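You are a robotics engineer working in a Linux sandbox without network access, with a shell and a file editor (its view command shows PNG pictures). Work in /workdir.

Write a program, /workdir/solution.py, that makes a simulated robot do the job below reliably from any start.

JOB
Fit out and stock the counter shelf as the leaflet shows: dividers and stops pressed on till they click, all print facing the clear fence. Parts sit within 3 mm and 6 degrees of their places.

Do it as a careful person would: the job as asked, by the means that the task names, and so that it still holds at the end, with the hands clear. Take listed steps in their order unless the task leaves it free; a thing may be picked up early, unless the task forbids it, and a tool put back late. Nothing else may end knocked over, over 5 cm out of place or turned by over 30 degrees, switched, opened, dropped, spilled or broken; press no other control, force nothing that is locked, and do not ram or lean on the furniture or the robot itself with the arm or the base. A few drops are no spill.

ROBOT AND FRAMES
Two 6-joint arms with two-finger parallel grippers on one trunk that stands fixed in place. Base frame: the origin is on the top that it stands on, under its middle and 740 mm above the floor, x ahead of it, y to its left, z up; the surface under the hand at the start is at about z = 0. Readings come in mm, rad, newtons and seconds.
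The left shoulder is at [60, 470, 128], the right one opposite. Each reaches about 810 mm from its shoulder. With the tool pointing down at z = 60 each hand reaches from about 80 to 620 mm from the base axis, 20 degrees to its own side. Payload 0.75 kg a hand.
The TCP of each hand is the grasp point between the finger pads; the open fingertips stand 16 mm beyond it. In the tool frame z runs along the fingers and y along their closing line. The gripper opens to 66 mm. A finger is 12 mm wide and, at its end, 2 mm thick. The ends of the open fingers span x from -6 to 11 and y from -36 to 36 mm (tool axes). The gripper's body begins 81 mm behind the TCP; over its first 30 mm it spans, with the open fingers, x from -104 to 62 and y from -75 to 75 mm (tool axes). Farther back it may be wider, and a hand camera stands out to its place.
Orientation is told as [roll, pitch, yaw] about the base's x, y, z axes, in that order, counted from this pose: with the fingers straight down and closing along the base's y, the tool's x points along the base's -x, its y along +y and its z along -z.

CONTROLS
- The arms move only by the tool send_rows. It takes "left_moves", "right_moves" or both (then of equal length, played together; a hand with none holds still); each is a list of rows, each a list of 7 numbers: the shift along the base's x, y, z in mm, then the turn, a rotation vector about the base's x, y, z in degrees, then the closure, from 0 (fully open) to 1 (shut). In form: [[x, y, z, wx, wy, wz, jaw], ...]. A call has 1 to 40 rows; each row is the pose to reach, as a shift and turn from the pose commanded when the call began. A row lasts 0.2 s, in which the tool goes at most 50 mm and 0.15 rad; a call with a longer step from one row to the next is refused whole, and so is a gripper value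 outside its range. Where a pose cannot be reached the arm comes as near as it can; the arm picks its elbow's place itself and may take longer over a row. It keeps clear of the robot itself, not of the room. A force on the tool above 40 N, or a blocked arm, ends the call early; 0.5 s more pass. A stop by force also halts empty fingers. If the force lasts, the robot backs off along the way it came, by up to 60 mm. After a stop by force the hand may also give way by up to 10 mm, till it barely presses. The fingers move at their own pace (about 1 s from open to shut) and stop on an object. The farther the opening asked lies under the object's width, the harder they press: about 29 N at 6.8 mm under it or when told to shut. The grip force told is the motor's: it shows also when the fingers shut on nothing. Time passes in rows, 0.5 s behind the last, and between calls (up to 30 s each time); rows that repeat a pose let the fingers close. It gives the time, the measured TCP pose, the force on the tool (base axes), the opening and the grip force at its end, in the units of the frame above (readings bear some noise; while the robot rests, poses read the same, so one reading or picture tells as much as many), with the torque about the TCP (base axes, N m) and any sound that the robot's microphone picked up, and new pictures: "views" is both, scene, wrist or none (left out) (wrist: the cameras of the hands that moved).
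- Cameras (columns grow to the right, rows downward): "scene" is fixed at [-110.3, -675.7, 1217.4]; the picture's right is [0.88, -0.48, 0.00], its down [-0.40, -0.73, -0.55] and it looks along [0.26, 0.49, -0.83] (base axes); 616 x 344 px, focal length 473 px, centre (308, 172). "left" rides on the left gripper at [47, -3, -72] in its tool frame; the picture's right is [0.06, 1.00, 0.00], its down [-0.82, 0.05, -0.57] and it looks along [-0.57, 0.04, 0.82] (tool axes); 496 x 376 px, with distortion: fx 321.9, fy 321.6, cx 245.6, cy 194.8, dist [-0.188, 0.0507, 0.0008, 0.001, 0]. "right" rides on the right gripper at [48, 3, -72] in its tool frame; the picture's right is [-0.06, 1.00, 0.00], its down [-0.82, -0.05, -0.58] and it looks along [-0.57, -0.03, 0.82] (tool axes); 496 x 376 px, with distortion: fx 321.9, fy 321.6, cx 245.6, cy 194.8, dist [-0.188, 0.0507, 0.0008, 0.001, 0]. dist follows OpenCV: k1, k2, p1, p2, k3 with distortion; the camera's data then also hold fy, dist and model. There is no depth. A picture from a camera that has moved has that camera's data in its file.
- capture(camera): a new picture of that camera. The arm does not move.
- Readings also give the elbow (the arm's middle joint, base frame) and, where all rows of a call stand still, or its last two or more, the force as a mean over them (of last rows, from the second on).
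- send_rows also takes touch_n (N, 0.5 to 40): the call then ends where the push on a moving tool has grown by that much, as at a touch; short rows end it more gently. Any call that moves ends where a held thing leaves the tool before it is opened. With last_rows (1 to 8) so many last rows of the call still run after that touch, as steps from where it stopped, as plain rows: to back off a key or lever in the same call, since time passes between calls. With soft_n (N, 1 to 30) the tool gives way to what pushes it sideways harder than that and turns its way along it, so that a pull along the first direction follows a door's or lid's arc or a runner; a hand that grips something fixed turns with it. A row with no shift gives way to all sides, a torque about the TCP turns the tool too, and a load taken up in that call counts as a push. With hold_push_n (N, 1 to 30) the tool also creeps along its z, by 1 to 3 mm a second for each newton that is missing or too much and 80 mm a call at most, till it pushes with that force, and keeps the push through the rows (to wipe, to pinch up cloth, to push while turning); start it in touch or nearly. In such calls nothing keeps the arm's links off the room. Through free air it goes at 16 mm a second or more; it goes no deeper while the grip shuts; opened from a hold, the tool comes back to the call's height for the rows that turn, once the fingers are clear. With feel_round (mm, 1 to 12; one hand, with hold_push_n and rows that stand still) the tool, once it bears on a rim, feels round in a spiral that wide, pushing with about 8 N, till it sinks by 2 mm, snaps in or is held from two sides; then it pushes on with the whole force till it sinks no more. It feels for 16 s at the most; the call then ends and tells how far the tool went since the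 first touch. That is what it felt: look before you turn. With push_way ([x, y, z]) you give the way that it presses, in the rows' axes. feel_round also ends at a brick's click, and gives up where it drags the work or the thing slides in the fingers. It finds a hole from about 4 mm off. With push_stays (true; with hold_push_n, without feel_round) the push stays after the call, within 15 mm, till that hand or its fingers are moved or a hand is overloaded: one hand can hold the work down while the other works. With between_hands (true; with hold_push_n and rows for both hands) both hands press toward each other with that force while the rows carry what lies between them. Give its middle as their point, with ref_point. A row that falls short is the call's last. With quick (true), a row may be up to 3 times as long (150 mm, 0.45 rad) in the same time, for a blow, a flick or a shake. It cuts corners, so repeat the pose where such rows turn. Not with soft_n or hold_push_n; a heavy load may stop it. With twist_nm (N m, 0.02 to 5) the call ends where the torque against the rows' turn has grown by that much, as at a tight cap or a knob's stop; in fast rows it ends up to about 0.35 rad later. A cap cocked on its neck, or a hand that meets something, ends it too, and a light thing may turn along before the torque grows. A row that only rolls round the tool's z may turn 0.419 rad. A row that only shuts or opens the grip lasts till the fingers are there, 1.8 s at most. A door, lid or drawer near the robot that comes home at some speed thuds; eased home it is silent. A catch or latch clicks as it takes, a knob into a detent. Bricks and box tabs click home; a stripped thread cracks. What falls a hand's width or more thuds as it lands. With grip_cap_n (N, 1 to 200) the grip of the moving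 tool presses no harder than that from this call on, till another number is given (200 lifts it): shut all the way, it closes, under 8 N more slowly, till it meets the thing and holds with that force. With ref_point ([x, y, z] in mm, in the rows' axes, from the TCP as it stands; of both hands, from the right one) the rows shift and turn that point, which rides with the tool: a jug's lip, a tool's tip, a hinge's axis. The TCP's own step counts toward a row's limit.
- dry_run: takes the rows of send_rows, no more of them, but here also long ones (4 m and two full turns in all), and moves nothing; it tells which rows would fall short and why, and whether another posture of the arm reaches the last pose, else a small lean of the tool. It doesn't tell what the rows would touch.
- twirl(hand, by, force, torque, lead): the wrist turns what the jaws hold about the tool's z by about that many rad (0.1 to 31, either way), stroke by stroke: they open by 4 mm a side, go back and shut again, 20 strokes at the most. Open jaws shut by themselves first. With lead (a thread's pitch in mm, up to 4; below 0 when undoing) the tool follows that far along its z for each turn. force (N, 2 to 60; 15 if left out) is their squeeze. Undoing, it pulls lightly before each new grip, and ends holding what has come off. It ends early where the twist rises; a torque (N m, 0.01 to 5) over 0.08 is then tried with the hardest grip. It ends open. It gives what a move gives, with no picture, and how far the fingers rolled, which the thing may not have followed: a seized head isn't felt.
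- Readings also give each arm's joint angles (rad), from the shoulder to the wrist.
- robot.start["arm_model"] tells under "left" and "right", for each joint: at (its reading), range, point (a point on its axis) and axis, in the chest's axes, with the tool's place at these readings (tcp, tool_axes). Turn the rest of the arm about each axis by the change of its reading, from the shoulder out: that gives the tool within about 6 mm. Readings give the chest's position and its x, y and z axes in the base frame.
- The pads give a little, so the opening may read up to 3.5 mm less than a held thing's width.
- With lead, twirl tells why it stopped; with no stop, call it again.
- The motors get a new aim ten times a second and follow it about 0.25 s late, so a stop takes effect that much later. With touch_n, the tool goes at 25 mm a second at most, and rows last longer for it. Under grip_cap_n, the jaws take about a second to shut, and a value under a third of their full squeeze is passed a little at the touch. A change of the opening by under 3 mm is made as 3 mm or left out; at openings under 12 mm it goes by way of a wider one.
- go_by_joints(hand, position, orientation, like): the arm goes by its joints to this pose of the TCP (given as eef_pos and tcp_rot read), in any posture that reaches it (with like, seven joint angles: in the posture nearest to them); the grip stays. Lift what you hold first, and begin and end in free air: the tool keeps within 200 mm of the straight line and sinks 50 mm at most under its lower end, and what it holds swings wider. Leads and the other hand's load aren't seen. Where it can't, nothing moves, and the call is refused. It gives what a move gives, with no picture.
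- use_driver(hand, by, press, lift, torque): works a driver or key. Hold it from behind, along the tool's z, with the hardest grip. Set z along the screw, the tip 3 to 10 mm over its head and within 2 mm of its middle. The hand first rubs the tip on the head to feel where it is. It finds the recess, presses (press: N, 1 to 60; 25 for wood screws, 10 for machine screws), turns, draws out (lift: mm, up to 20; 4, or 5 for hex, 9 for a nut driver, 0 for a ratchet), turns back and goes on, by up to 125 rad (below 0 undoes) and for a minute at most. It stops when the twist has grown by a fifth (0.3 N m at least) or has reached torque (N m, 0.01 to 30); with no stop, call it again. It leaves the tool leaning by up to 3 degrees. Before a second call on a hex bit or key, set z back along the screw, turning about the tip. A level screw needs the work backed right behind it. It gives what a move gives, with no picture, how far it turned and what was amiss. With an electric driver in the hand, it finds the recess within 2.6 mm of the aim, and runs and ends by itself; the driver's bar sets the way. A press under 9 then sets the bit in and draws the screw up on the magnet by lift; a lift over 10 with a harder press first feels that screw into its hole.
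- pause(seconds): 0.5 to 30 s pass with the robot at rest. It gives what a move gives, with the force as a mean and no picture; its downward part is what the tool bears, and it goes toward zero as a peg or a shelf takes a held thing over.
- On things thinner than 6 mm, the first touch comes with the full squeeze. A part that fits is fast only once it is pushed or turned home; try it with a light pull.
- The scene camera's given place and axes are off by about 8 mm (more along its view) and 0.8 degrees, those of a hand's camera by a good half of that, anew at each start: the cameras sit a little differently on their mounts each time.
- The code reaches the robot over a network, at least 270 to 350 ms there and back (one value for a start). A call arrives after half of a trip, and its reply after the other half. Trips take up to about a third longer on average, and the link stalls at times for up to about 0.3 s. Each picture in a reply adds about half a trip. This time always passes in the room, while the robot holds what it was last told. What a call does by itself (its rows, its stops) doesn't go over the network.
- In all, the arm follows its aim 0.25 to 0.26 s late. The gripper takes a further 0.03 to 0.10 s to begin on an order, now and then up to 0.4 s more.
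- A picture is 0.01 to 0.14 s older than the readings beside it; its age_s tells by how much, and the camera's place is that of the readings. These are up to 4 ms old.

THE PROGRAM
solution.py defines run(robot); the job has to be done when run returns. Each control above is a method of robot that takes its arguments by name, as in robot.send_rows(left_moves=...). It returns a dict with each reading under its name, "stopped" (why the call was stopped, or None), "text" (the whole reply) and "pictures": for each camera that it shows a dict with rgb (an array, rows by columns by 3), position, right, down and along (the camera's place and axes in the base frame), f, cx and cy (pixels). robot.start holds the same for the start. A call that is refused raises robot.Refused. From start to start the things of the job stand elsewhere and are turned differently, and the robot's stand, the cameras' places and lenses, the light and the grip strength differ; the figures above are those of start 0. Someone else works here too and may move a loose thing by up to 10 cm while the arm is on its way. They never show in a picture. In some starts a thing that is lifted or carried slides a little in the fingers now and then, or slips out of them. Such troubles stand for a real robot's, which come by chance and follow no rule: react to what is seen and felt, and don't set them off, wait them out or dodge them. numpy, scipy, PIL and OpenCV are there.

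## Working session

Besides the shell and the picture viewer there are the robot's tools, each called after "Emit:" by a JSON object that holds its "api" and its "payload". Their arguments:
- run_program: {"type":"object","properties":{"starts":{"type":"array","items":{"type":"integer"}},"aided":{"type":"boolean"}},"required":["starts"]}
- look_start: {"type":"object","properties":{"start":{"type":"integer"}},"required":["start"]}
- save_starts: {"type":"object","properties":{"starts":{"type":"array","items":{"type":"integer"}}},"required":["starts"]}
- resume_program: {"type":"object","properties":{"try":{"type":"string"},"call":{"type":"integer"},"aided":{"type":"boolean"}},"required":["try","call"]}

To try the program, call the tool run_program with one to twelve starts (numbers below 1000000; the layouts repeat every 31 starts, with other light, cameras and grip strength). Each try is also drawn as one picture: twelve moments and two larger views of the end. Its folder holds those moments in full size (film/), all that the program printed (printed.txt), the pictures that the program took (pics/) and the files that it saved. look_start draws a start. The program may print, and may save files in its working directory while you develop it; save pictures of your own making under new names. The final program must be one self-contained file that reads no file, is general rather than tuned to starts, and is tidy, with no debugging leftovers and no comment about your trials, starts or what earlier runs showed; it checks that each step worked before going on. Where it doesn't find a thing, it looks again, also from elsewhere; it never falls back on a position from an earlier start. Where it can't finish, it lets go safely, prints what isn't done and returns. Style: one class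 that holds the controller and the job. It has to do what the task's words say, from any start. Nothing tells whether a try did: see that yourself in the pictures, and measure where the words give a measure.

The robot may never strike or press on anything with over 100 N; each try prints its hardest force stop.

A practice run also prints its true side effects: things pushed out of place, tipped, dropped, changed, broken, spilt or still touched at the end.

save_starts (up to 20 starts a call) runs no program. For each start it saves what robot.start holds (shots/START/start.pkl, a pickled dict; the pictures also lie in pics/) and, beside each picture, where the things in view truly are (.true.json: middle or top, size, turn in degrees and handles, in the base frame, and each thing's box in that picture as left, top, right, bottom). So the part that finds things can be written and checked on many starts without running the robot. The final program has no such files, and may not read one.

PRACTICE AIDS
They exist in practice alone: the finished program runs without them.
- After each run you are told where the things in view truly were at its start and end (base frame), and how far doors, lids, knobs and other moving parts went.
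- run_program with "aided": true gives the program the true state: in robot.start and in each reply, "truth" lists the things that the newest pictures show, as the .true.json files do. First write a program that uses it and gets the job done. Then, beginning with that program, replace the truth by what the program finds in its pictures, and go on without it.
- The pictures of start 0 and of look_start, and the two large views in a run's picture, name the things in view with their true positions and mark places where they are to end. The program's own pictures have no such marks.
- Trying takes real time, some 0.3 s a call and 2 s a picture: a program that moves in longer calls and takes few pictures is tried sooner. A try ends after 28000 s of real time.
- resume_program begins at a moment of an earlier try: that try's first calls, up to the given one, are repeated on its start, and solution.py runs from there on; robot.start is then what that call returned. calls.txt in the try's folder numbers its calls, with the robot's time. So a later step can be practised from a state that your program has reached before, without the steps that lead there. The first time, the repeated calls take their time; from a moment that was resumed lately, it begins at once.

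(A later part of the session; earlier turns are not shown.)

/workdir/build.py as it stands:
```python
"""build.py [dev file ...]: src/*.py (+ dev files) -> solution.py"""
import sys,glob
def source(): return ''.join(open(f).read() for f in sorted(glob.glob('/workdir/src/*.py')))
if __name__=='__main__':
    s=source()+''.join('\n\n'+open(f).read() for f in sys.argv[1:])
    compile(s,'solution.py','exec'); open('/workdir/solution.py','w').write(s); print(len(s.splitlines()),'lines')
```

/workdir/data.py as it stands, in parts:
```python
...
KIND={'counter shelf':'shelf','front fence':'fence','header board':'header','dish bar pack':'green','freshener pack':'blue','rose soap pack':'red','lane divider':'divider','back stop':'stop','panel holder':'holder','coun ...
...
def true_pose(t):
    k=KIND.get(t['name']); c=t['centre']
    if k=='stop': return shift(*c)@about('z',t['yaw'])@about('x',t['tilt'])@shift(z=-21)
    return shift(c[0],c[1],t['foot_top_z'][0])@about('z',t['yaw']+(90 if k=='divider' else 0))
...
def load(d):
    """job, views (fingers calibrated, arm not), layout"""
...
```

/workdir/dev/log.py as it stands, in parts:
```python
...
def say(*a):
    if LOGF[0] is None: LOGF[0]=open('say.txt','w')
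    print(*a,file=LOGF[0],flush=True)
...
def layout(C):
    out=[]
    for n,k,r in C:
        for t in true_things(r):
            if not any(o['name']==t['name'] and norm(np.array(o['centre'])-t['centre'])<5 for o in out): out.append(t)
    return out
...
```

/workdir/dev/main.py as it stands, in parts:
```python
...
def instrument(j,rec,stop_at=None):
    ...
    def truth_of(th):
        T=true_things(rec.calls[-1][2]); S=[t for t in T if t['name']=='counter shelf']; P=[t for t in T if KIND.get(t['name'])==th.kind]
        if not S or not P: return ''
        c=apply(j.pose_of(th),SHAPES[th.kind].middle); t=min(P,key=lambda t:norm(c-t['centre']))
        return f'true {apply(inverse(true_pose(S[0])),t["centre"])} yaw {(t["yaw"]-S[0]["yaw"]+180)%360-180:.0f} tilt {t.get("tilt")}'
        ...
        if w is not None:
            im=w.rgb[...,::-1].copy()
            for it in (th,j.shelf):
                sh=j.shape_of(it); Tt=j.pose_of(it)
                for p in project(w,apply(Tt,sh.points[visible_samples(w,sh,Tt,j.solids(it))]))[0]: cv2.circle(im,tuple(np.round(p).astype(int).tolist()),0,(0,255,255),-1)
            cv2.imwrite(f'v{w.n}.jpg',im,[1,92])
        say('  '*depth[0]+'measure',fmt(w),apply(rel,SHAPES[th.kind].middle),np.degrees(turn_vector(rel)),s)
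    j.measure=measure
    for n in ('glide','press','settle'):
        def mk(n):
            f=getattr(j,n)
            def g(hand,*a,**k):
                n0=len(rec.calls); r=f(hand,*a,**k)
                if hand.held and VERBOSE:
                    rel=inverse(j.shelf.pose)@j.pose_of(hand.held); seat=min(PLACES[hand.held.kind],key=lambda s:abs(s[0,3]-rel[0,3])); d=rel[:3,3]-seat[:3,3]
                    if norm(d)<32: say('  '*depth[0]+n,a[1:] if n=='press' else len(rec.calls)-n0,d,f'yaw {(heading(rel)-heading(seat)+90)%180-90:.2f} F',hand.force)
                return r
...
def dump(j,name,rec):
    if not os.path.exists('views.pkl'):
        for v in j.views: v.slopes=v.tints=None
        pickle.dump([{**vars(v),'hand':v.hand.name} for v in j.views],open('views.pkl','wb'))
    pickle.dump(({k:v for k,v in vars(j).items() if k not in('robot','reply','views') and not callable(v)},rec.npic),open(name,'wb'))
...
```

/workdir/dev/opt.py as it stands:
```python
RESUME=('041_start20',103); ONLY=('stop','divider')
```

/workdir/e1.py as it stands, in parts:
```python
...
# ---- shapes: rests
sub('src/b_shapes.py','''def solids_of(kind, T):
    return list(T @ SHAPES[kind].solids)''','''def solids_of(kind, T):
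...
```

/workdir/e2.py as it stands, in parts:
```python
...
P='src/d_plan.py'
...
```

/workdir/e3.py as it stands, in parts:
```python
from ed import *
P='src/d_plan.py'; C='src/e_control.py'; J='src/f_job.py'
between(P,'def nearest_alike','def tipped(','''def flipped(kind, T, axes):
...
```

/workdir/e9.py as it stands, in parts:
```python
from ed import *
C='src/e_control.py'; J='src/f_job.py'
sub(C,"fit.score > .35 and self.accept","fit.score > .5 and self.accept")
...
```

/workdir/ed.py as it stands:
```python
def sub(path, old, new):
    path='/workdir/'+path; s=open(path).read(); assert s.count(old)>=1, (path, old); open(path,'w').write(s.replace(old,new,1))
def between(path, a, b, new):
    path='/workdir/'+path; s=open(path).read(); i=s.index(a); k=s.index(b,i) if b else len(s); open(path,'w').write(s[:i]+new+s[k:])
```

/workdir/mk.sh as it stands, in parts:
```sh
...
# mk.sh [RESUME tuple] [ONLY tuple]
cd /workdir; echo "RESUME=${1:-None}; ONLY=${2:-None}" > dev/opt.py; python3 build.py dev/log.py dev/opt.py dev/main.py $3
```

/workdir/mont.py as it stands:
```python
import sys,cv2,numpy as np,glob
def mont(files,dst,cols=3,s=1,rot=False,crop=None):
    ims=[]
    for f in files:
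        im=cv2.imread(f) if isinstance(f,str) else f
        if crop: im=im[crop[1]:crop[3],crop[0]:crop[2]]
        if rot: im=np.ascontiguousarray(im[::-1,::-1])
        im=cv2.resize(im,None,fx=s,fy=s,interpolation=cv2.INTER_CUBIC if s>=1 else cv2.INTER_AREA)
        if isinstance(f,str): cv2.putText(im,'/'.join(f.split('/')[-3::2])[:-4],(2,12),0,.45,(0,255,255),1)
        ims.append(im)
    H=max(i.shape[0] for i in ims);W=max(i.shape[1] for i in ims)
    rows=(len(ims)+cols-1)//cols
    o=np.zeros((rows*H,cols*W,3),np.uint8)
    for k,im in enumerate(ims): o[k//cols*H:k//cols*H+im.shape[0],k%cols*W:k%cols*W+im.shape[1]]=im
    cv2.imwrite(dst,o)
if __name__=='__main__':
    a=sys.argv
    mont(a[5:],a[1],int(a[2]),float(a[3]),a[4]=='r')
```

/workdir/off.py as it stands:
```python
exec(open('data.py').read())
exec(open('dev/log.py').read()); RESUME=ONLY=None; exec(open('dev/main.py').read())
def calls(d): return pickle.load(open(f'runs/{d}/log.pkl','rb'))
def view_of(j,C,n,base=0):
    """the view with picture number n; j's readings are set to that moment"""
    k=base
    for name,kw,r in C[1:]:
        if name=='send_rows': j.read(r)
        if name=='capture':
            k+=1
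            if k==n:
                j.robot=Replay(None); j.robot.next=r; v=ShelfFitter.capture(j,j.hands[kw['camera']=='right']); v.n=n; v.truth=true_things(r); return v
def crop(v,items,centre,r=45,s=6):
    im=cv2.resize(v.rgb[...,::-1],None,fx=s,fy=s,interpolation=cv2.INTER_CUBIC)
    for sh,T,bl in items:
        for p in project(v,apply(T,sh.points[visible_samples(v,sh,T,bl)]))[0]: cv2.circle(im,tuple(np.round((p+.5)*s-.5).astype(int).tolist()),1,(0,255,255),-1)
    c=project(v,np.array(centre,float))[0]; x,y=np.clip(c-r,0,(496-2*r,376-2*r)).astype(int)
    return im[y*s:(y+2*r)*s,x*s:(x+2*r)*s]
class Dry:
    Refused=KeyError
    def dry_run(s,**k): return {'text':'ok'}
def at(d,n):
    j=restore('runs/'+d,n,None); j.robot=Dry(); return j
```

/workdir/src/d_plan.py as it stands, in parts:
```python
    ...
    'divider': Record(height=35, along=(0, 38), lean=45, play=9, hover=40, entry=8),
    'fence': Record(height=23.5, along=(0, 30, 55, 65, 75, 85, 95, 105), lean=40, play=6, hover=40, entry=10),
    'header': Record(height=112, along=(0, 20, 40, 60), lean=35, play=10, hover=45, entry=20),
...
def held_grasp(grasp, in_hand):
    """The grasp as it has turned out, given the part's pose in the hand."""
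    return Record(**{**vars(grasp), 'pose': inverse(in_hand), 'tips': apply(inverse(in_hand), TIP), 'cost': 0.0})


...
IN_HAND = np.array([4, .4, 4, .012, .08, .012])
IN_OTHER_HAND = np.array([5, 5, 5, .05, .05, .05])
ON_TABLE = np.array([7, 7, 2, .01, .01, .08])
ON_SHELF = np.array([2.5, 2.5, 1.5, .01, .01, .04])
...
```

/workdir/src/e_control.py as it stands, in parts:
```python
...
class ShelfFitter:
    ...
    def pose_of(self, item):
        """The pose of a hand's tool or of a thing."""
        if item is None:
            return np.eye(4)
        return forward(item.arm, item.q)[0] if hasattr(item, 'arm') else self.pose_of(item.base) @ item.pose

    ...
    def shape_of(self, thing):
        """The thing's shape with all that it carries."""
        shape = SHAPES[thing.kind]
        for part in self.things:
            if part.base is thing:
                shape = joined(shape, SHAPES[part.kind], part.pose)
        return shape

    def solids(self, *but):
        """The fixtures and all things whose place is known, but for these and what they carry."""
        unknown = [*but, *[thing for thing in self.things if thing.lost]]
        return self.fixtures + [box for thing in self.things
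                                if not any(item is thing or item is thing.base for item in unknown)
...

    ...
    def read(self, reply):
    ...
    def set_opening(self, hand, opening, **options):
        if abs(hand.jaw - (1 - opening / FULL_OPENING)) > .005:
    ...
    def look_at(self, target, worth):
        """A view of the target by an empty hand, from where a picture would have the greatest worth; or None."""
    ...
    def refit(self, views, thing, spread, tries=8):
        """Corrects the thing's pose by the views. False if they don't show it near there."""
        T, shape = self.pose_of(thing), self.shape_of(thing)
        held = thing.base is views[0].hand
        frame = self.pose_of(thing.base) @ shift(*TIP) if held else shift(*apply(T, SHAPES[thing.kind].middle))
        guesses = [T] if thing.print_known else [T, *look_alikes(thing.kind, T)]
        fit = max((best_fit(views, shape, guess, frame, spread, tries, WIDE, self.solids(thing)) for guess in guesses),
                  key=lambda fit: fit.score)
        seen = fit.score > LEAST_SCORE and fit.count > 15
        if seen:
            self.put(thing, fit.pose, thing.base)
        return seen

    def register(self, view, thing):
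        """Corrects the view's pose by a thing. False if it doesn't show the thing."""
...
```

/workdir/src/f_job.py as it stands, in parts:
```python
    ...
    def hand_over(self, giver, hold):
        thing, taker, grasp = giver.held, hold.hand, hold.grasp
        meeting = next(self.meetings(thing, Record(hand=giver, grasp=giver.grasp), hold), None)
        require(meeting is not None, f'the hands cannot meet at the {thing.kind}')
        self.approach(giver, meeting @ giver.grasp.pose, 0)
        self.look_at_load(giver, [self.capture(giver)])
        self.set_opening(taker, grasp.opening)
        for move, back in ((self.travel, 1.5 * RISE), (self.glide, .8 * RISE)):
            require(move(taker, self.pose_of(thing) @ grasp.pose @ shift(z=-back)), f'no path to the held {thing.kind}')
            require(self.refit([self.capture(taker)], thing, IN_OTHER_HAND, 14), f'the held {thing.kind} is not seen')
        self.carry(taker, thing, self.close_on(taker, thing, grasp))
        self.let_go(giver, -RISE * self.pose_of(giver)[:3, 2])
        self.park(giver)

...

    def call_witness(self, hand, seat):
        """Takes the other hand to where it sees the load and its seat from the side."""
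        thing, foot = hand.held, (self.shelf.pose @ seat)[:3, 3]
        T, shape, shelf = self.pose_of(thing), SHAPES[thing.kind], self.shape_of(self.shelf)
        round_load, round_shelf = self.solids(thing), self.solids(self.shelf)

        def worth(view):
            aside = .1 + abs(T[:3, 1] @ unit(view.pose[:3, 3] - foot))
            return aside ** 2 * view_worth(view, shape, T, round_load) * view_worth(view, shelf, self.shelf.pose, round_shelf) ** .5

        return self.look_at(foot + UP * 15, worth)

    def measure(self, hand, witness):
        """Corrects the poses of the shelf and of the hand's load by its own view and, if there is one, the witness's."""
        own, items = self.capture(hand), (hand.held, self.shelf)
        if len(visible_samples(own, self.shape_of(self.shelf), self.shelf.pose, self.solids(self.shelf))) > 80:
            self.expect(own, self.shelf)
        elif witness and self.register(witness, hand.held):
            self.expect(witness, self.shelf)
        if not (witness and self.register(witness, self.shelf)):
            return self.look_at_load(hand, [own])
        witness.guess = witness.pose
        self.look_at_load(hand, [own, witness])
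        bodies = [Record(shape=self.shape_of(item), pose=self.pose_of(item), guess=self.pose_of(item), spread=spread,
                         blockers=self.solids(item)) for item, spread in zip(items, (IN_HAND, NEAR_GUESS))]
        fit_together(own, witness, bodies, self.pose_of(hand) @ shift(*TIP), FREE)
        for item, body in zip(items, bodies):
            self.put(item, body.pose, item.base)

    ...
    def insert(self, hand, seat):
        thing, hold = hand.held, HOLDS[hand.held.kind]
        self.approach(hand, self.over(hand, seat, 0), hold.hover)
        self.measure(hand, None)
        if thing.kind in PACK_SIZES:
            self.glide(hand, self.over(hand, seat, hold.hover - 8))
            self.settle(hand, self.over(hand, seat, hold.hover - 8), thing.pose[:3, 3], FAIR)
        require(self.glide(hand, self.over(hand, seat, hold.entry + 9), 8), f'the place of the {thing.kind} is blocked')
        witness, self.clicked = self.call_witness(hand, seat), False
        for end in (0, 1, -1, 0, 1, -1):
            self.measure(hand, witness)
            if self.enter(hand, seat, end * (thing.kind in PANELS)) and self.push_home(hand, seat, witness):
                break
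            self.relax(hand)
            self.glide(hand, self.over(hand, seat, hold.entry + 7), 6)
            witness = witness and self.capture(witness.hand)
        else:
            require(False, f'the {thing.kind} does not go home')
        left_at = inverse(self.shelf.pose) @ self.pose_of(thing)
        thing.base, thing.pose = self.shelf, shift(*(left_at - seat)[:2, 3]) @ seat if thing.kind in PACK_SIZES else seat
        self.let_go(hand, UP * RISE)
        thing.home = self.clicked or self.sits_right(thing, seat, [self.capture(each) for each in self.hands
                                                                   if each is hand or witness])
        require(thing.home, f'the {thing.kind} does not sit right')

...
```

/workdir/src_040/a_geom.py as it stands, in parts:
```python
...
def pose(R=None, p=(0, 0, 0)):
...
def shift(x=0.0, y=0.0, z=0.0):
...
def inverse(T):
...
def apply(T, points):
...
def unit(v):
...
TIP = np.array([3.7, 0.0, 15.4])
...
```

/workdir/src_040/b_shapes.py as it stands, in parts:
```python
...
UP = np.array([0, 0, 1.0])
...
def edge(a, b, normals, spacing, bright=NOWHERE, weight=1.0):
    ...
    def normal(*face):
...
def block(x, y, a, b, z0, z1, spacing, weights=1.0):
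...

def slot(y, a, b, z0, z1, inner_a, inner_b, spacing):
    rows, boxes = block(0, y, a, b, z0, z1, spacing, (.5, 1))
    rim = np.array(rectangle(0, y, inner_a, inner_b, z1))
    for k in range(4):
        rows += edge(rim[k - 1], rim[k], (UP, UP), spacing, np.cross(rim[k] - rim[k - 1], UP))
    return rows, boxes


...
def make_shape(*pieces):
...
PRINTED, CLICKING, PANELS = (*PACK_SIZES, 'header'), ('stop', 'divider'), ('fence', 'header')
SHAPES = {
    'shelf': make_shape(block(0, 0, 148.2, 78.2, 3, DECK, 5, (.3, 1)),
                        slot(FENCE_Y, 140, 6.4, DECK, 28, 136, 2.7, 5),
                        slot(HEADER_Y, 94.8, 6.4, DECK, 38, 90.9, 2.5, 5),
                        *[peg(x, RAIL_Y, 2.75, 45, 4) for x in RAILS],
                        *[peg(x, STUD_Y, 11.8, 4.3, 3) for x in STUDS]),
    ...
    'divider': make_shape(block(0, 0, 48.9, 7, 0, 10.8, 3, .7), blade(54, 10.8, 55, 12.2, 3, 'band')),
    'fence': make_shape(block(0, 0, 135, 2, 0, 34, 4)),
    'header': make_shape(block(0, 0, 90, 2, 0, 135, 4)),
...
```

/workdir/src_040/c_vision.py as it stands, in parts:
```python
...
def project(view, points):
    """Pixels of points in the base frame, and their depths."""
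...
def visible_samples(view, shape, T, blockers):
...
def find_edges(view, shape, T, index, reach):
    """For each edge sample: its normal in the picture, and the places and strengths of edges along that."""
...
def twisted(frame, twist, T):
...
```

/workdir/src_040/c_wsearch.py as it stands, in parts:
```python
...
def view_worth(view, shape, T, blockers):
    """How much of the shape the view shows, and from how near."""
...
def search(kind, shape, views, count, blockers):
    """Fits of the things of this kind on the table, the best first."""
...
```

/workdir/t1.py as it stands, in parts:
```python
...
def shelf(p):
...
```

View /workdir/v/a.png

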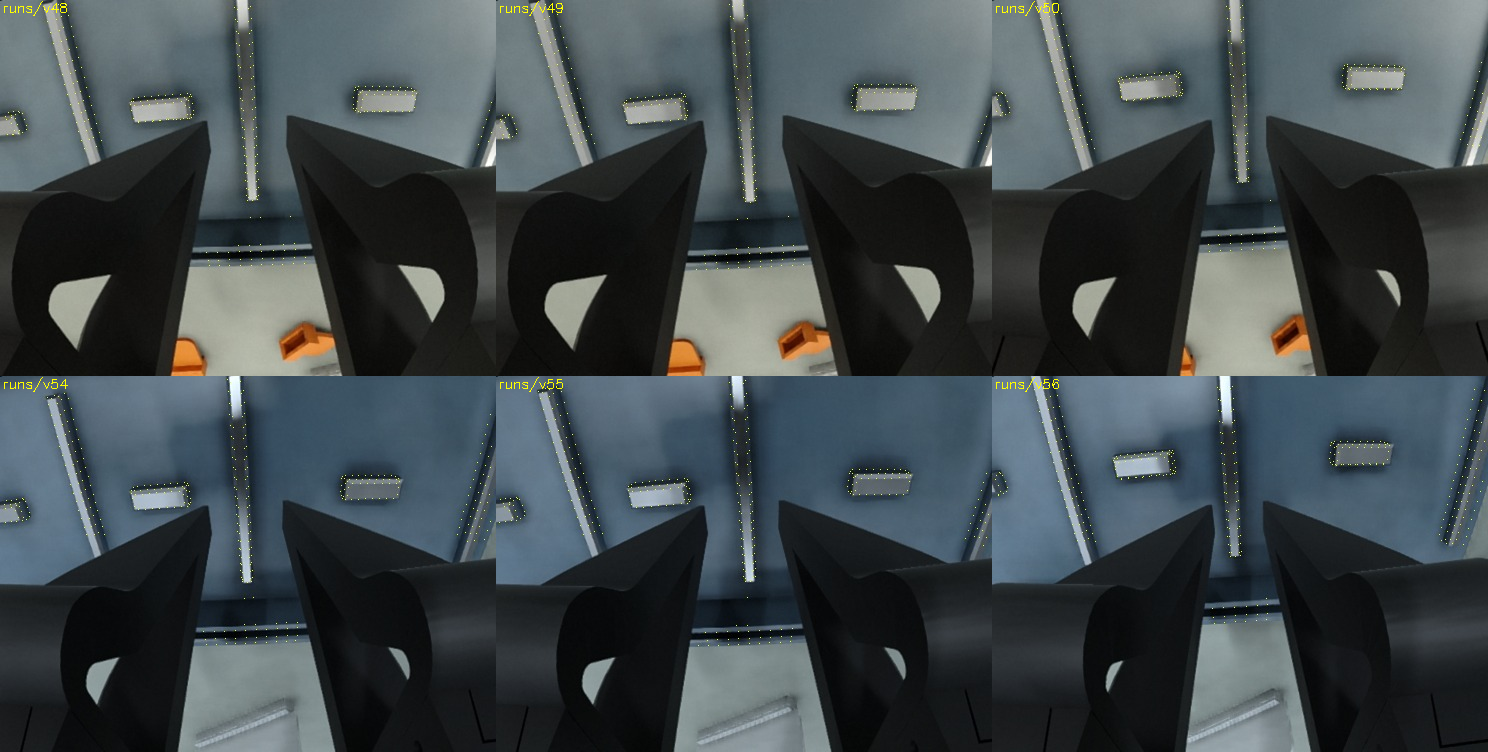

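```bash
cd /workdir; python3 mont.py v/a.png 3 1 n runs/041_start16/v{100,101,102,103,104,105,108,113,115}.jpg
```

```text
(no output)
```

View /workdir/v/a.png

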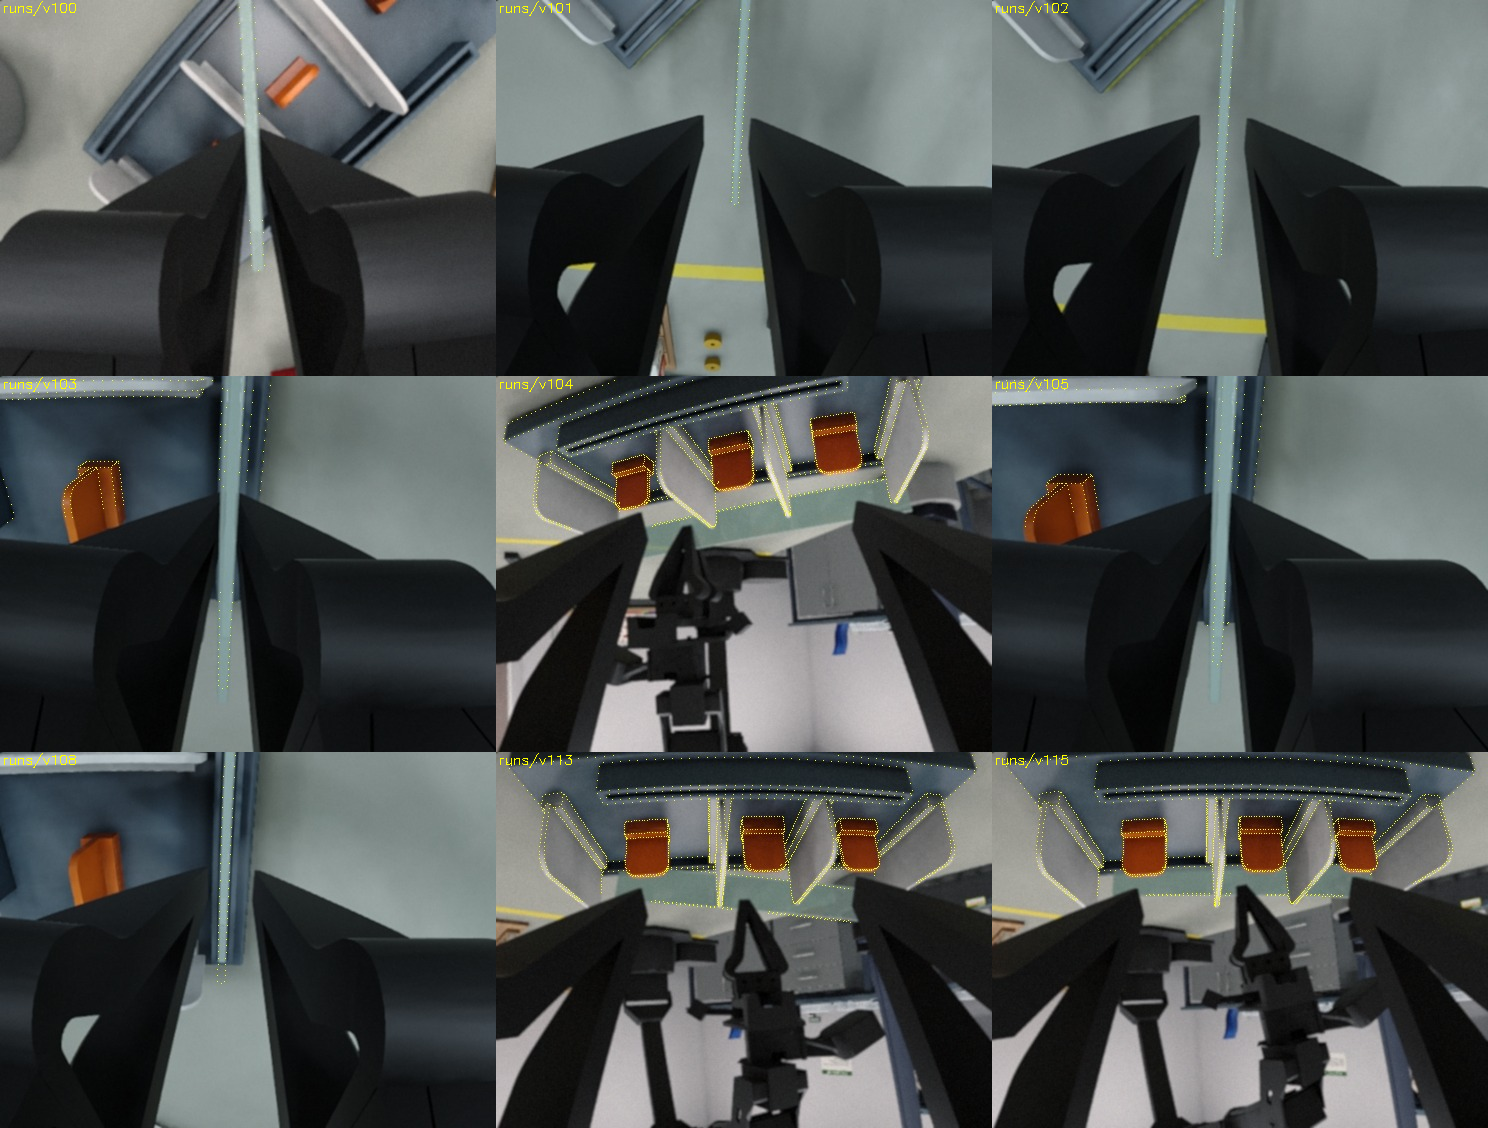

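```bash
cd /workdir; cat data.py | head -30; cat > z6.py <<'E'
# collect witness measures of panels: state, own view, witness view, truth
exec(open('off.py').read())
import re,glob
cases=[]
for d in sorted(glob.glob('runs/035*')+glob.glob('runs/041*')):
    L=open(d+'/say.txt').read().splitlines(); C=None; first=False; own=None
    for l in L:
        if l.startswith('insert('): k=0
        if m:=re.search(r'refit (fence|header) v(\d+)',l): own=(m[1],int(m[2]))
        elif m:=re.search(r'refit (stop|divider|green|blue|red) v',l): own=None
        if own and (m:=re.search(r'measure view(\d+)',l)):
            k+=1
            if k>3: continue
            C=C or calls(d[5:]); n=own[1]
            j=ShelfFitter.__new__(ShelfFitter); st,npic=pickle.load(open(f'{d}/m{n}.pkl','rb')); vars(j).update({'popped':False,**st}); j.views=[]
            w=view_of(j,C,int(m[1])); o=view_of(j,C,n); del j.robot,j.reply
            for t in j.things: vars(t).setdefault('trail',[])
            cases.append((d[5:],n,k,j,o,w))
pickle.dump(cases,open('panels.pkl','wb')); print(len(cases))
E
python3 z6.py
cat > z7.py <<'E'
exec(open('off.py').read())
import copy,time
if len(sys.argv)>2: exec(open(sys.argv[2]).read())
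noise=float(sys.argv[1]); rng=np.random.default_rng(1); bad=0; t0=time.time(); out=[]
for d,n,k,j,o,w in pickle.load(open('panels.pkl','rb')):
    h=o.hand; th=h.held; j.capture=lambda hand:o
    S=[t for t in o.truth if t['name']=='counter shelf']; P=[t for t in o.truth if KIND.get(t['name'])==th.kind]
    if not S or not P or (th.kind=='header' and k>1): continue
    true=apply(inverse(true_pose(S[0])),P[0]['centre'])
    th.pose=twisted(shift(*TIP),rng.normal(size=6)*noise*np.array([1,0,.7,0,.008,0]),th.pose)
    c0=apply(inverse(j.shelf.pose)@j.pose_of(th),SHAPES[th.kind].middle)
    try: j.measure(h,w)
    except RuntimeError as e: print(d,n,e); continue
    c=apply(inverse(j.shelf.pose)@j.pose_of(th),SHAPES[th.kind].middle); e=c-true
    out.append(e)
    if np.abs(e).max()>3: bad+=1; print(d,n,k,th.kind,'before',c0-true,'after',e)
print(len(out),'bad',bad,'median',np.median(np.abs(out),0),time.time()-t0)
E
(python3 z7.py 0 > o0.txt &  python3 z7.py 8 > o1.txt; wait); cat o0.txt o1.txt
```

```text
import pickle,glob,os,numpy as np,build,time,sys
from mont import mont
exec(build.source())
np.set_printoptions(precision=1,suppress=True,linewidth=200)
KIND={'counter shelf':'shelf','front fence':'fence','header board':'header','dish bar pack':'green','freshener pack':'blue','rose soap pack':'red','lane divider':'divider','back stop':'stop','panel holder':'holder','counter shelf leaflet':'leaflet','offer sign leaflet':'leaflet'}
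def true_things(r):
    t=r.get('truth') or []
    return t if isinstance(t,list) else t['things']
def true_pose(t):
    k=KIND.get(t['name']); c=t['centre']
    if k=='stop': return shift(*c)@about('z',t['yaw'])@about('x',t['tilt'])@shift(z=-21)
    return shift(c[0],c[1],t['foot_top_z'][0])@about('z',t['yaw']+(90 if k=='divider' else 0))
def layout(C):
    out=[]
    for n,k,r in C:
        for t in true_things(r):
            if not any(o['name']==t['name'] and norm(np.array(o['centre'])-t['centre'])<5 for o in out): out.append(t)
    return out
class Replay:
    def __init__(s,start): s.start=start; s.next=None
    def capture(s,camera): return s.next
def load(d):
    """job, views (fingers calibrated, arm not), layout"""
    C=pickle.load(open(d+'/log.pkl','rb')); rp=Replay(C[0][2]); j=ShelfFitter(rp); V=[]; done=set()
    for n,k,r in C[1:]:
        if n=='send_rows': j.read(r)
        if n=='capture':
            h=j.hands[k['camera']]; rp.next=r
            if h.name not in done: done.add(h.name); assert j.find_fingers(h)
            else: V.append(j.capture(h))
58
041_start16 105 1 fence before [-17.1  -0.  -10.5] after [-18.8   0.1 -32.4]
041_start16 107 2 fence before [-17.   -1.4 -33.2] after [-17.4  -1.1 -33.6]
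041_start16 114 1 fence before [-12.9   0.3  -0.9] after [-13.9   0.2  -1.5]
041_start16 116 2 fence before [-15.8  -0.3  -0. ] after [-14.4  -0.2  -1.7]
041_start16 118 3 fence before [-14.6   0.3  -1.6] after [-14.5  -0.4  -2. ]
041_start16 146 1 fence before [ 11.3  -0.1 -14.2] after [12.2 -0.6 -1.2]
041_start16 148 2 fence before [12.1 -0.8  1.4] after [12.4 -0.  -1.4]
041_start16 150 3 fence before [13.1  0.1 -1.2] after [13.3  0.8 -1.3]
041_start17 105 1 fence before [ -8.7  -0.6 -10.6] after [-7.  -0.2  0.9]
041_start17 107 2 fence before [-6.9  0.3 -2.2] after [-6.6  0.6 -0.9]
041_start17 109 3 fence before [-6.7  0.3 -0.6] after [-3.7  0.1  0.9]
44 bad 11 median [0.8 0.4 0.5] 89.01252055168152
035_start11 102 2 fence before [-21.7   1.6  -6.2] after [-20.6  -0.3  -2.5]
035_start11 104 3 fence before [15.9 -0.1  9.7] after [16.5  0.5  0.5]
035_start7 103 1 fence before [-6.5  0.1  6.7] after [-7.8 -0.5  0.7]
035_start9 103 1 fence before [-11.5  -0.1   8.1] after [-12.2   0.4   0.4]
041_start16 105 1 fence before [-26.1  -0.    4.8] after [-23.3  -0.5   1.9]
041_start16 107 2 fence before [-19.1  -1.3 -30.2] after [-22.8  -1.2 -33.5]
041_start16 114 1 fence before [-8.1  0.3 -0.5] after [-5.9  0.1 -0.3]
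041_start16 118 3 fence before [-18.    0.4   4.3] after [-18.3  -0.8  -2.1]
041_start16 146 1 fence before [ 6.4 -0.1 -6.2] after [ 5.6 -1.  -0.6]
041_start16 148 2 fence before [18.9 -0.8  4.3] after [19.4  0.1 -1.8]
041_start16 150 3 fence before [ 17.6   0.1 -15.5] after [17.2  0.9 -1.3]
041_start17 105 1 fence before [-14.5  -0.6  -6.9] after [-13.1  -0.3   0.8]
041_start17 107 2 fence before [-2.8  0.3 -1.5] after [-3.   0.7 -0.7]
041_start17 109 3 fence before [-10.    0.3   0.5] after [-7.3  0.1  0.9]
041_start19 100 1 fence before [13.  -0.4 -4.8] after [12.  -0.6 -0.6]
44 bad 15 median [1.  0.4 0.5] 90.9469895362854
```

```bash
cd /workdir; cat > var1.py <<'E'
def panel(a,top,extra):
    ends=[row for row in block(0,0,a,2,0,top,4)[0] if abs(row[5])>.9]
    rows,boxes=block(0,0,a,2,0,top,4)
    dense=[row for row in block(0,0,a,2,0,top,extra)[0] if abs(row[5])>.9]
    return make_shape(([r for r in rows if abs(r[5])<.9]+dense,boxes))
SHAPES['fence']=panel(135,34,1.5)
def look_at_load(self, hand, views):
    thing = hand.held
    self.refit(views, thing, IN_HAND * (3, 1, 2, 1, 1, 1), 40)
ShelfFitter.look_at_load=look_at_load
E
(python3 z7.py 0 var1.py > o0.txt &  python3 z7.py 8 var1.py > o1.txt; wait); cat o0.txt o1.txt
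```

```text
035_start6 162 1 header before [0.  0.2 0.1] after [ 9.6 -0.3 -3.9]
035_start7 105 2 fence before [ 0.2 -0.6 -0.1] after [-3.3 -0.3 -0.6]
041_start16 105 1 fence before [-17.1  -0.  -10.5] after [-17.1   0.1 -32.5]
041_start16 107 2 fence before [-17.   -1.4 -33.2] after [-17.2  -1.1 -33.6]
041_start16 114 1 fence before [-12.9   0.3  -0.9] after [-13.7   0.2  -1.5]
041_start16 116 2 fence before [-15.8  -0.3  -0. ] after [-14.4  -0.1  -1.7]
041_start16 118 3 fence before [-14.6   0.3  -1.6] after [-14.6  -0.6  -2. ]
041_start16 146 1 fence before [ 11.3  -0.1 -14.2] after [ -2.3  -0.  -33.8]
041_start16 148 2 fence before [12.1 -0.8  1.4] after [12.4  0.  -1.4]
041_start16 150 3 fence before [13.1  0.1 -1.2] after [13.3  0.8 -1.3]
041_start17 107 2 fence before [-6.9  0.3 -2.2] after [-5.2  0.6 -0.8]
44 bad 11 median [0.7 0.4 0.5] 144.61354851722717
041_start16 105 1 fence before [-26.1  -0.    4.8] after [-15.9  -0.6   1.5]
041_start16 107 2 fence before [-19.1  -1.3 -30.2] after [ -2.4  -1.1 -33.7]
041_start16 118 3 fence before [-18.    0.4   4.3] after [-16.6  -0.7  -1.2]
041_start16 148 2 fence before [18.9 -0.8  4.3] after [12.4 -0.  -1.4]
041_start16 150 3 fence before [ 17.6   0.1 -15.5] after [13.3  0.9 -1.3]
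041_start17 105 1 fence before [-14.5  -0.6  -6.9] after [-12.1  -0.3   0.9]
041_start17 107 2 fence before [-2.8  0.3 -1.5] after [-3.5  0.9 -0.6]
44 bad 7 median [0.8 0.4 0.5] 141.5396614074707
```

```bash
cd /workdir; cat > z8.py <<'E'
exec(open('off.py').read())
C=calls('041_start16'); print([t for t in layout(C[:60]) if KIND.get(t['name']) in PANELS])
# apparent thickness of the fence in own views with a right pose
import copy
for d,n,k,j,o,w in pickle.load(open('panels.pkl','rb')):
    if k>1 or d[-2:] in('16','17'): continue
    h=o.hand; th=h.held; j.capture=lambda hand:o; j.measure(h,w); T=j.pose_of(th); sh=SHAPES[th.kind]; top=sh.high[2]
    idx=visible_samples(o,sh,T,[]); idx=idx[(sh.points[idx,2]>top-.1)&(np.abs(sh.tangents[idx,0])>.9)]
    across,places,strength=find_edges(o,sh,T,idx,2); P=apply(T,sh.points[idx]); here=(project(o,P)[0]*across).sum(1); slope=((project(o,P+T[:3,1])[0]*across).sum(1)-here)
    y=sh.points[idx,1]+(places[:,0]-here)/slope; ok=strength[:,0]>.3
    print(d,th.kind,[f'{np.median(y[ok&(sh.points[idx,1]*s>0)]):.2f}' for s in (-1,1)],ok.sum())
E
python3 z8.py
```

```text
[{'name': 'front fence', 'centre': [456.0, -190.0, 25.0], 'size': [270.0, 4.0, 34.0], 'yaw': -90.0, 'tilt': 0, 'foot_top_z': [8.0, 42.0]}, {'name': 'header board', 'centre': [504.0, -190.0, 76.0], 'size': [180.0, 4.0, 135.0], 'yaw': -90.0, 'tilt': 0, 'foot_top_z': [8.0, 143.0]}]
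035_start10 fence ['-2.11', '2.01'] 27
035_start10 header ['-1.92', '1.97'] 52
035_start11 fence ['-1.43', '1.92'] 23
035_start11 header ['-1.91', '1.99'] 48
035_start12 fence ['-1.94', '1.99'] 33
035_start13 fence ['-1.88', '1.87'] 28
035_start13 header ['-2.09', '2.06'] 31
035_start6 fence ['-1.87', '1.83'] 20
035_start6 header ['-1.91', '1.92'] 25
035_start7 fence ['-1.82', '1.82'] 29
035_start7 header ['-1.92', '1.99'] 52
035_start9 fence ['-1.94', '1.82'] 21
041_start14 fence ['-1.97', '1.89'] 33
041_start14 header ['-2.01', '2.00'] 19
041_start15 fence ['-2.09', '1.97'] 30
041_start15 header ['-2.06', '2.02'] 22
041_start18 fence ['-1.92', '1.97'] 16
041_start18 header ['-1.92', '1.84'] 12
041_start19 fence ['-1.96', '1.82'] 26
041_start19 header ['-2.01', '2.02'] 29
```

```bash
cd /workdir; python3 - <<'E'
from ed import *
sub('src/b_shapes.py','''def slot(y,''','''def strip(a, b, top):
    """A long, low panel. Its short ends alone tell where it is along its length, so they are sampled closely."""
    rows, boxes = block(0, 0, a, b, 0, top, 4)
    return [row for row in rows if abs(row[5]) < .9] + [row for row in block(0, 0, a, b, 0, top, 1.5)[0] if abs(row[5]) > .9], boxes


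def slot(y,''')
sub('src/b_shapes.py',"'fence': make_shape(block(0, 0, 135, 2, 0, 34, 4)),","'fence': make_shape(strip(135, 1.9, 34)),")
sub('src/d_plan.py',"lean=40, play=6, hover=40, entry=10","lean=40, play=6, hover=65, entry=10")
sub('src/d_plan.py',"ON_TABLE = ","PANEL_IN_HAND = np.array([10, .6, 5, .02, .12, .012])\nPANEL_EDGE_ON = np.array([1, 5, 1, .05, .01, .05])\nON_TABLE = ")
sub('src/e_control.py',"held = thing.base is views[0].hand","held = any(thing.base is hand for hand in self.hands)")
between('src/f_job.py','    def call_witness(','    def measure(','''    def call_witness(self, hand, target):
        """Takes the other hand to where it sees the load from the side, and the shelf if it can."""
        thing, T, shelf = hand.held, self.pose_of(hand.held), self.shape_of(self.shelf)
        round_load, round_shelf = self.solids(thing), self.solids(self.shelf)

        def worth(view):
            aside = .1 + abs(T[:3, 1] @ unit(view.pose[:3, 3] - target))
            return (aside ** 2 * view_worth(view, SHAPES[thing.kind], T, round_load)
                    * (.2 + view_worth(view, shelf, self.shelf.pose, round_shelf)) ** .5)

        return self.look_at(target, worth)

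    def look_at_panel(self, hand):
        """Measures a held panel face on, by the other hand: it sags and slides, and its own hand sees only its edge."""
        thing = hand.held
        if thing.kind in PANELS and (witness := self.call_witness(hand, apply(self.pose_of(thing), SHAPES[thing.kind].middle))):
            self.register(witness, self.shelf)
            self.refit([witness], thing, PANEL_IN_HAND, 40)
            hand.grasp = held_grasp(hand.grasp, thing.pose)

''')
sub('src/f_job.py',"self.call_witness(hand, seat), False","self.call_witness(hand, apply(self.shelf.pose @ seat, 15 * UP)), False")
sub('src/f_job.py',"""        self.measure(hand, None)
""","""        self.measure(hand, None)
        self.look_at_panel(hand)
""")
sub('src/f_job.py',"""        self.set_opening(taker, grasp.opening)
        for move""","""        self.look_at_panel(giver)
        self.set_opening(taker, grasp.opening)
        spread = PANEL_EDGE_ON if thing.kind in PANELS else IN_OTHER_HAND
        for move""")
sub('src/f_job.py',"thing, IN_OTHER_HAND, 14), f'the held","thing, spread, 14), f'the held")
sub('dev/main.py',"    for n in ('glide','press','settle'):","""    lp=j.look_at_panel
    def look_at_panel(hand):
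        lp(hand); th=hand.held
        if th.kind in PANELS: rel=inverse(j.shelf.pose)@j.pose_of(th); say('  '*depth[0]+'panel',apply(rel,SHAPES[th.kind].middle),f'tilt {np.degrees(np.arccos(rel[2,2])):.1f}',truth_of(th))
    j.look_at_panel=look_at_panel
    for n in ('glide','press','settle'):""")
E
./mk.sh "('041_start16',440)" "('fence',)"; sed -n '/== fence #/,$p' runs/041_start16/say.txt | grep -v "glide\|settle\|press\|register\|refit shelf" | cut -c1-140 | sed -n 62,130p
```

```text
2419 lines
  measure view133 [ -6.6 -63.8  45.2] [0.  0.3 1. ] true [  8.9 -65.6  46. ] yaw 1 tilt 5
  enter(left [  0 -64  18] -1) -> True
    refit fence v136l 0.65/103 [-0.  -0.2 -0.6] [-0.7  0.3 -0.2] 
    measure view135 [ -3.2 -61.8  39.8] [ 1.6 -1.6  0.2] true [ 12.4 -63.4  42. ] yaw 0 tilt 4
  push_home(left [  0 -64  18] view133) -> False
  TROUBLE the fence does not go home
recover() #608 t1170 r881
== fence #610
plan(fence) -> way(36.7 leftg(x1 c0.0) > rightg(x-75 c4.6) meet)
hand_over(left ?) #610 t1173 r892
  refit fence v138l 0.58/71 [-0.1  0.  -0. ] [0.1 0.3 0.1] 
  refit fence v139r 0.69/47 [ 0.1  0.4 -4.7] [ 2.9 -0.2 -0.2] 
  refit fence v140r 0.70/49 [ 0.8 -0.1  0.6] [ 0.8  0.  -0.4] 
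== fence #628
plan(fence) -> way(9.9 rightg(x-76 c0.0) > leftg(x55 c1.9) meet)
hand_over(right ?) #628 t1222 r928
  refit fence v141r 0.62/38 [ 0.2 -0.1 -0.6] [-0.3 -0.1 -0.2] 
  refit fence v142l 0.78/93 [-4.2  0.5 -7.9] [-4.6  0.7  0. ] 
  refit fence v143l 0.86/94 [ 1.5  2.6 -1.1] [-2.8 -0.9  0.2] 
insert(left [  0 -64  18]) #642 t1251 r943
  refit fence v144l 0.61/45 [-0.3  0.3  0.2] [ 0.1 -0.1 -0.4] 
  measure None [ -1.  -61.4  74.7] [ -1.5   1.3 179.9] true [-12.4 -61.7  89. ] yaw -180 tilt 3
  refit fence v146l 0.47/172 [-0.5 -0.5 11.9] [ 2.6 -2.   0.1] 
  measure view145 [ -0.1 -66.5  65.8] [  -6.8   -3.4 -179.6] true [-12.3 -66.   67. ] yaw -180 tilt 4
  enter(left [  0 -64  18] 0) -> True
    refit fence v148l 0.55/120 [-0.1 -0.1 -1.1] [ 1.1 -1.8 -0.1] 
    measure view147 [ -2.  -63.9  38.6] [  -3.8    2.2 -179.9] true [-14.4 -63.9  40. ] yaw -180 tilt 3
  push_home(left [  0 -64  18] view145) -> False
  refit fence v150l 0.60/136 [ 0.  -0.8 -1.2] [-0.8 -0.7  0.4] 
  measure view149 [ -0.4 -65.2  47.7] [  -0.1    2.1 -179.5] true [-13.7 -66.   49. ] yaw -180 tilt 0
  enter(left [  0 -64  18] 1) -> True
    refit fence v152l 0.55/112 [-0.  -0.5 -1.3] [ 1.2 -1.9  0.2] 
    measure view151 [ -1.2 -62.8  38.7] [  -3.8    1.5 -179.9] true [-14.4 -63.9  40. ] yaw -180 tilt 2
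  push_home(left [  0 -64  18] view149) -> False
  refit fence v154l 0.55/117 [-1.  -1.3 -1.3] [ 0.1 -0.8  0.3] 
  measure view153 [ -1.5 -63.5  42.3] [  -1.3    1.4 -179.4] true [-15.9 -63.9  44. ] yaw -180 tilt 2
  enter(left [  0 -64  18] -1) -> True
    refit fence v156l 0.57/109 [ 0.1 -0.3 -2.5] [ 1.8 -2.4  0.1] 
    measure view155 [  3.6 -62.   38.4] [  3.7  -1.7 179.9] true [-10.9 -63.1  40. ] yaw 179 tilt 3
  push_home(left [  0 -64  18] view153) -> False
  refit fence v158l 0.63/117 [-0.3  0.2 -0.8] [ 0.3 -0.6 -0.4] 
  measure view157 [  1.4 -65.4  46.4] [  1.   -1.5 179.3] true [-13.7 -66.   48. ] yaw 179 tilt 3
  enter(left [  0 -64  18] 0) -> True
    refit fence v160l 0.58/110 [-1.4 -0.9 -2.6] [ 1.5 -2.2 -0.4] 
    measure view159 [  0.3 -62.2  38.2] [  4.   -2.5 179.6] true [-15.9 -62.5  40. ] yaw -180 tilt 4
  push_home(left [  0 -64  18] view157) -> False
  refit fence v162l 0.53/118 [ 0.4 -0.5 -2.4] [ 0.5 -1.3  0.6] 
  measure view161 [ -3.6 -63.7  44.6] [  -3.    -0.3 -178.9] true [-19.4 -64.7  47. ] yaw -179 tilt 5
  enter(left [  0 -64  18] 1) -> True
    send left False stopped in row 4 (left hand): the force on the tool passed its limit at 40 N (the readings are from after the stop); the
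    refit fence v164l 0.55/112 [-0.6 -0.8 -2.1] [ 1.4 -1.5 -0. ] 
    measure view163 [  3.4 -69.3  38. ] [  -2.3   -0.5 -179.9] true [-14.3 -71.   40. ] yaw 179 tilt 7
  push_home(left [  0 -64  18] view161) -> False
  refit fence v166l 0.50/152 [-2.8 -1.3 -0.1] [-0.2  0.7 -0.6] 
  measure view165 [  6.7 -66.8  47.1] [  0.3   2.2 179.2] true [-17.2 -68.2  49. ] yaw 178 tilt 6
  enter(left [  0 -64  18] -1) -> True
    refit fence v168l 0.59/111 [-2.3 -2.  -2.3] [ 2.  -2.3  0.1] 
    measure view167 [  6.2 -62.9  37.2] [  3.9  -2.7 179.1] true [-20.1 -62.6  40. ] yaw 179 tilt 4
  push_home(left [  0 -64  18] view165) -> False
  TROUBLE the fence does not go home
recover() #742 t1417 r1082
== fence #744
plan(fence) -> way(14.2 leftg(x68 c0.0) > rightg(x-95 c6.2) meet)
hand_over(left ?) #744 t1420 r1090
  refit fence v170l 0.69/61 [-1.3 -0.2 -0.2] [-0.3  1.4 -0.8] 
  refit fence v171r 0.47/43 [-0.8 -0.2  0.7] [-1.2 -0.4  1.9] 
  refit fence v172r 0.46/75 [-1.8 -2.5  2.4] [-1.6  0.4  2.5] 
  TROUBLE the fingers missed the fence
recover() #756 t1448 r1104
```

```bash
cd /workdir; ls; wc -l src/*.py; cat mk.sh; ls runs | tail -20
```

```text
base.py
build.py
bundle.py
data.py
dev
dig.sh
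dry_d.pkl
e1.py
e2.py
e3.py
e4.py
e5.py
e6.py
e7.py
e8.py
e9.py
ed.py
faces.pkl
h1.py
h2.py
mk.sh
mont.py
o0.txt
o1.txt
off.py
p1.pkl
p2.pkl
panels.pkl
pf.pkl
pf2.pkl
pics
runs
shelf_fit.py
shelfposes.pkl
shots
solution.py
src
src_027
src_034
src_035
src_040
start0
t1.py
t10.py
t11.py
t12.py
t13.py
t14.py
t15.py
t16.py
t17.py
t18.py
t19.py
t2.py
t20.py
t21.py
t22.py
t3.py
t4.py
t5.py
t6.py
t7.py
t8.py
t9.py
tr.py
track.pkl
u1.py
u2.py
u3.py
u4.py
u5.py
v
var1.py
view.py
vis.py
vis0.py
w1.py
w2.py
w3.py
w4.py
w5.py
x1.py
x2.py
x3.py
x4.py
x5.py
y1.py
y2.py
y3.py
y4.py
z1.py
z2.py
z3.py
z4.py
z5.py
z6.py
z7.py
z8.py
   239 src/a_geom.py
   155 src/b_shapes.py
   185 src/c_vision.py
   205 src/c_wsearch.py
   130 src/c_xhunt.py
   188 src/d_paths.py
   255 src/d_plan.py
   388 src/e_control.py
   508 src/f_job.py
  2253 total
#!/bin/bash
# mk.sh [RESUME tuple] [ONLY tuple]
cd /workdir; echo "RESUME=${1:-None}; ONLY=${2:-None}" > dev/opt.py; python3 build.py dev/log.py dev/opt.py dev/main.py $3
035_start12
035_start13
035_start6
035_start7
035_start8
035_start9
036_start7
037_start7
038_start7
039_start7
040_start7
041_start14
041_start15
041_start16
041_start17
041_start18
041_start19
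041_start20
041_start28
042_start20
```

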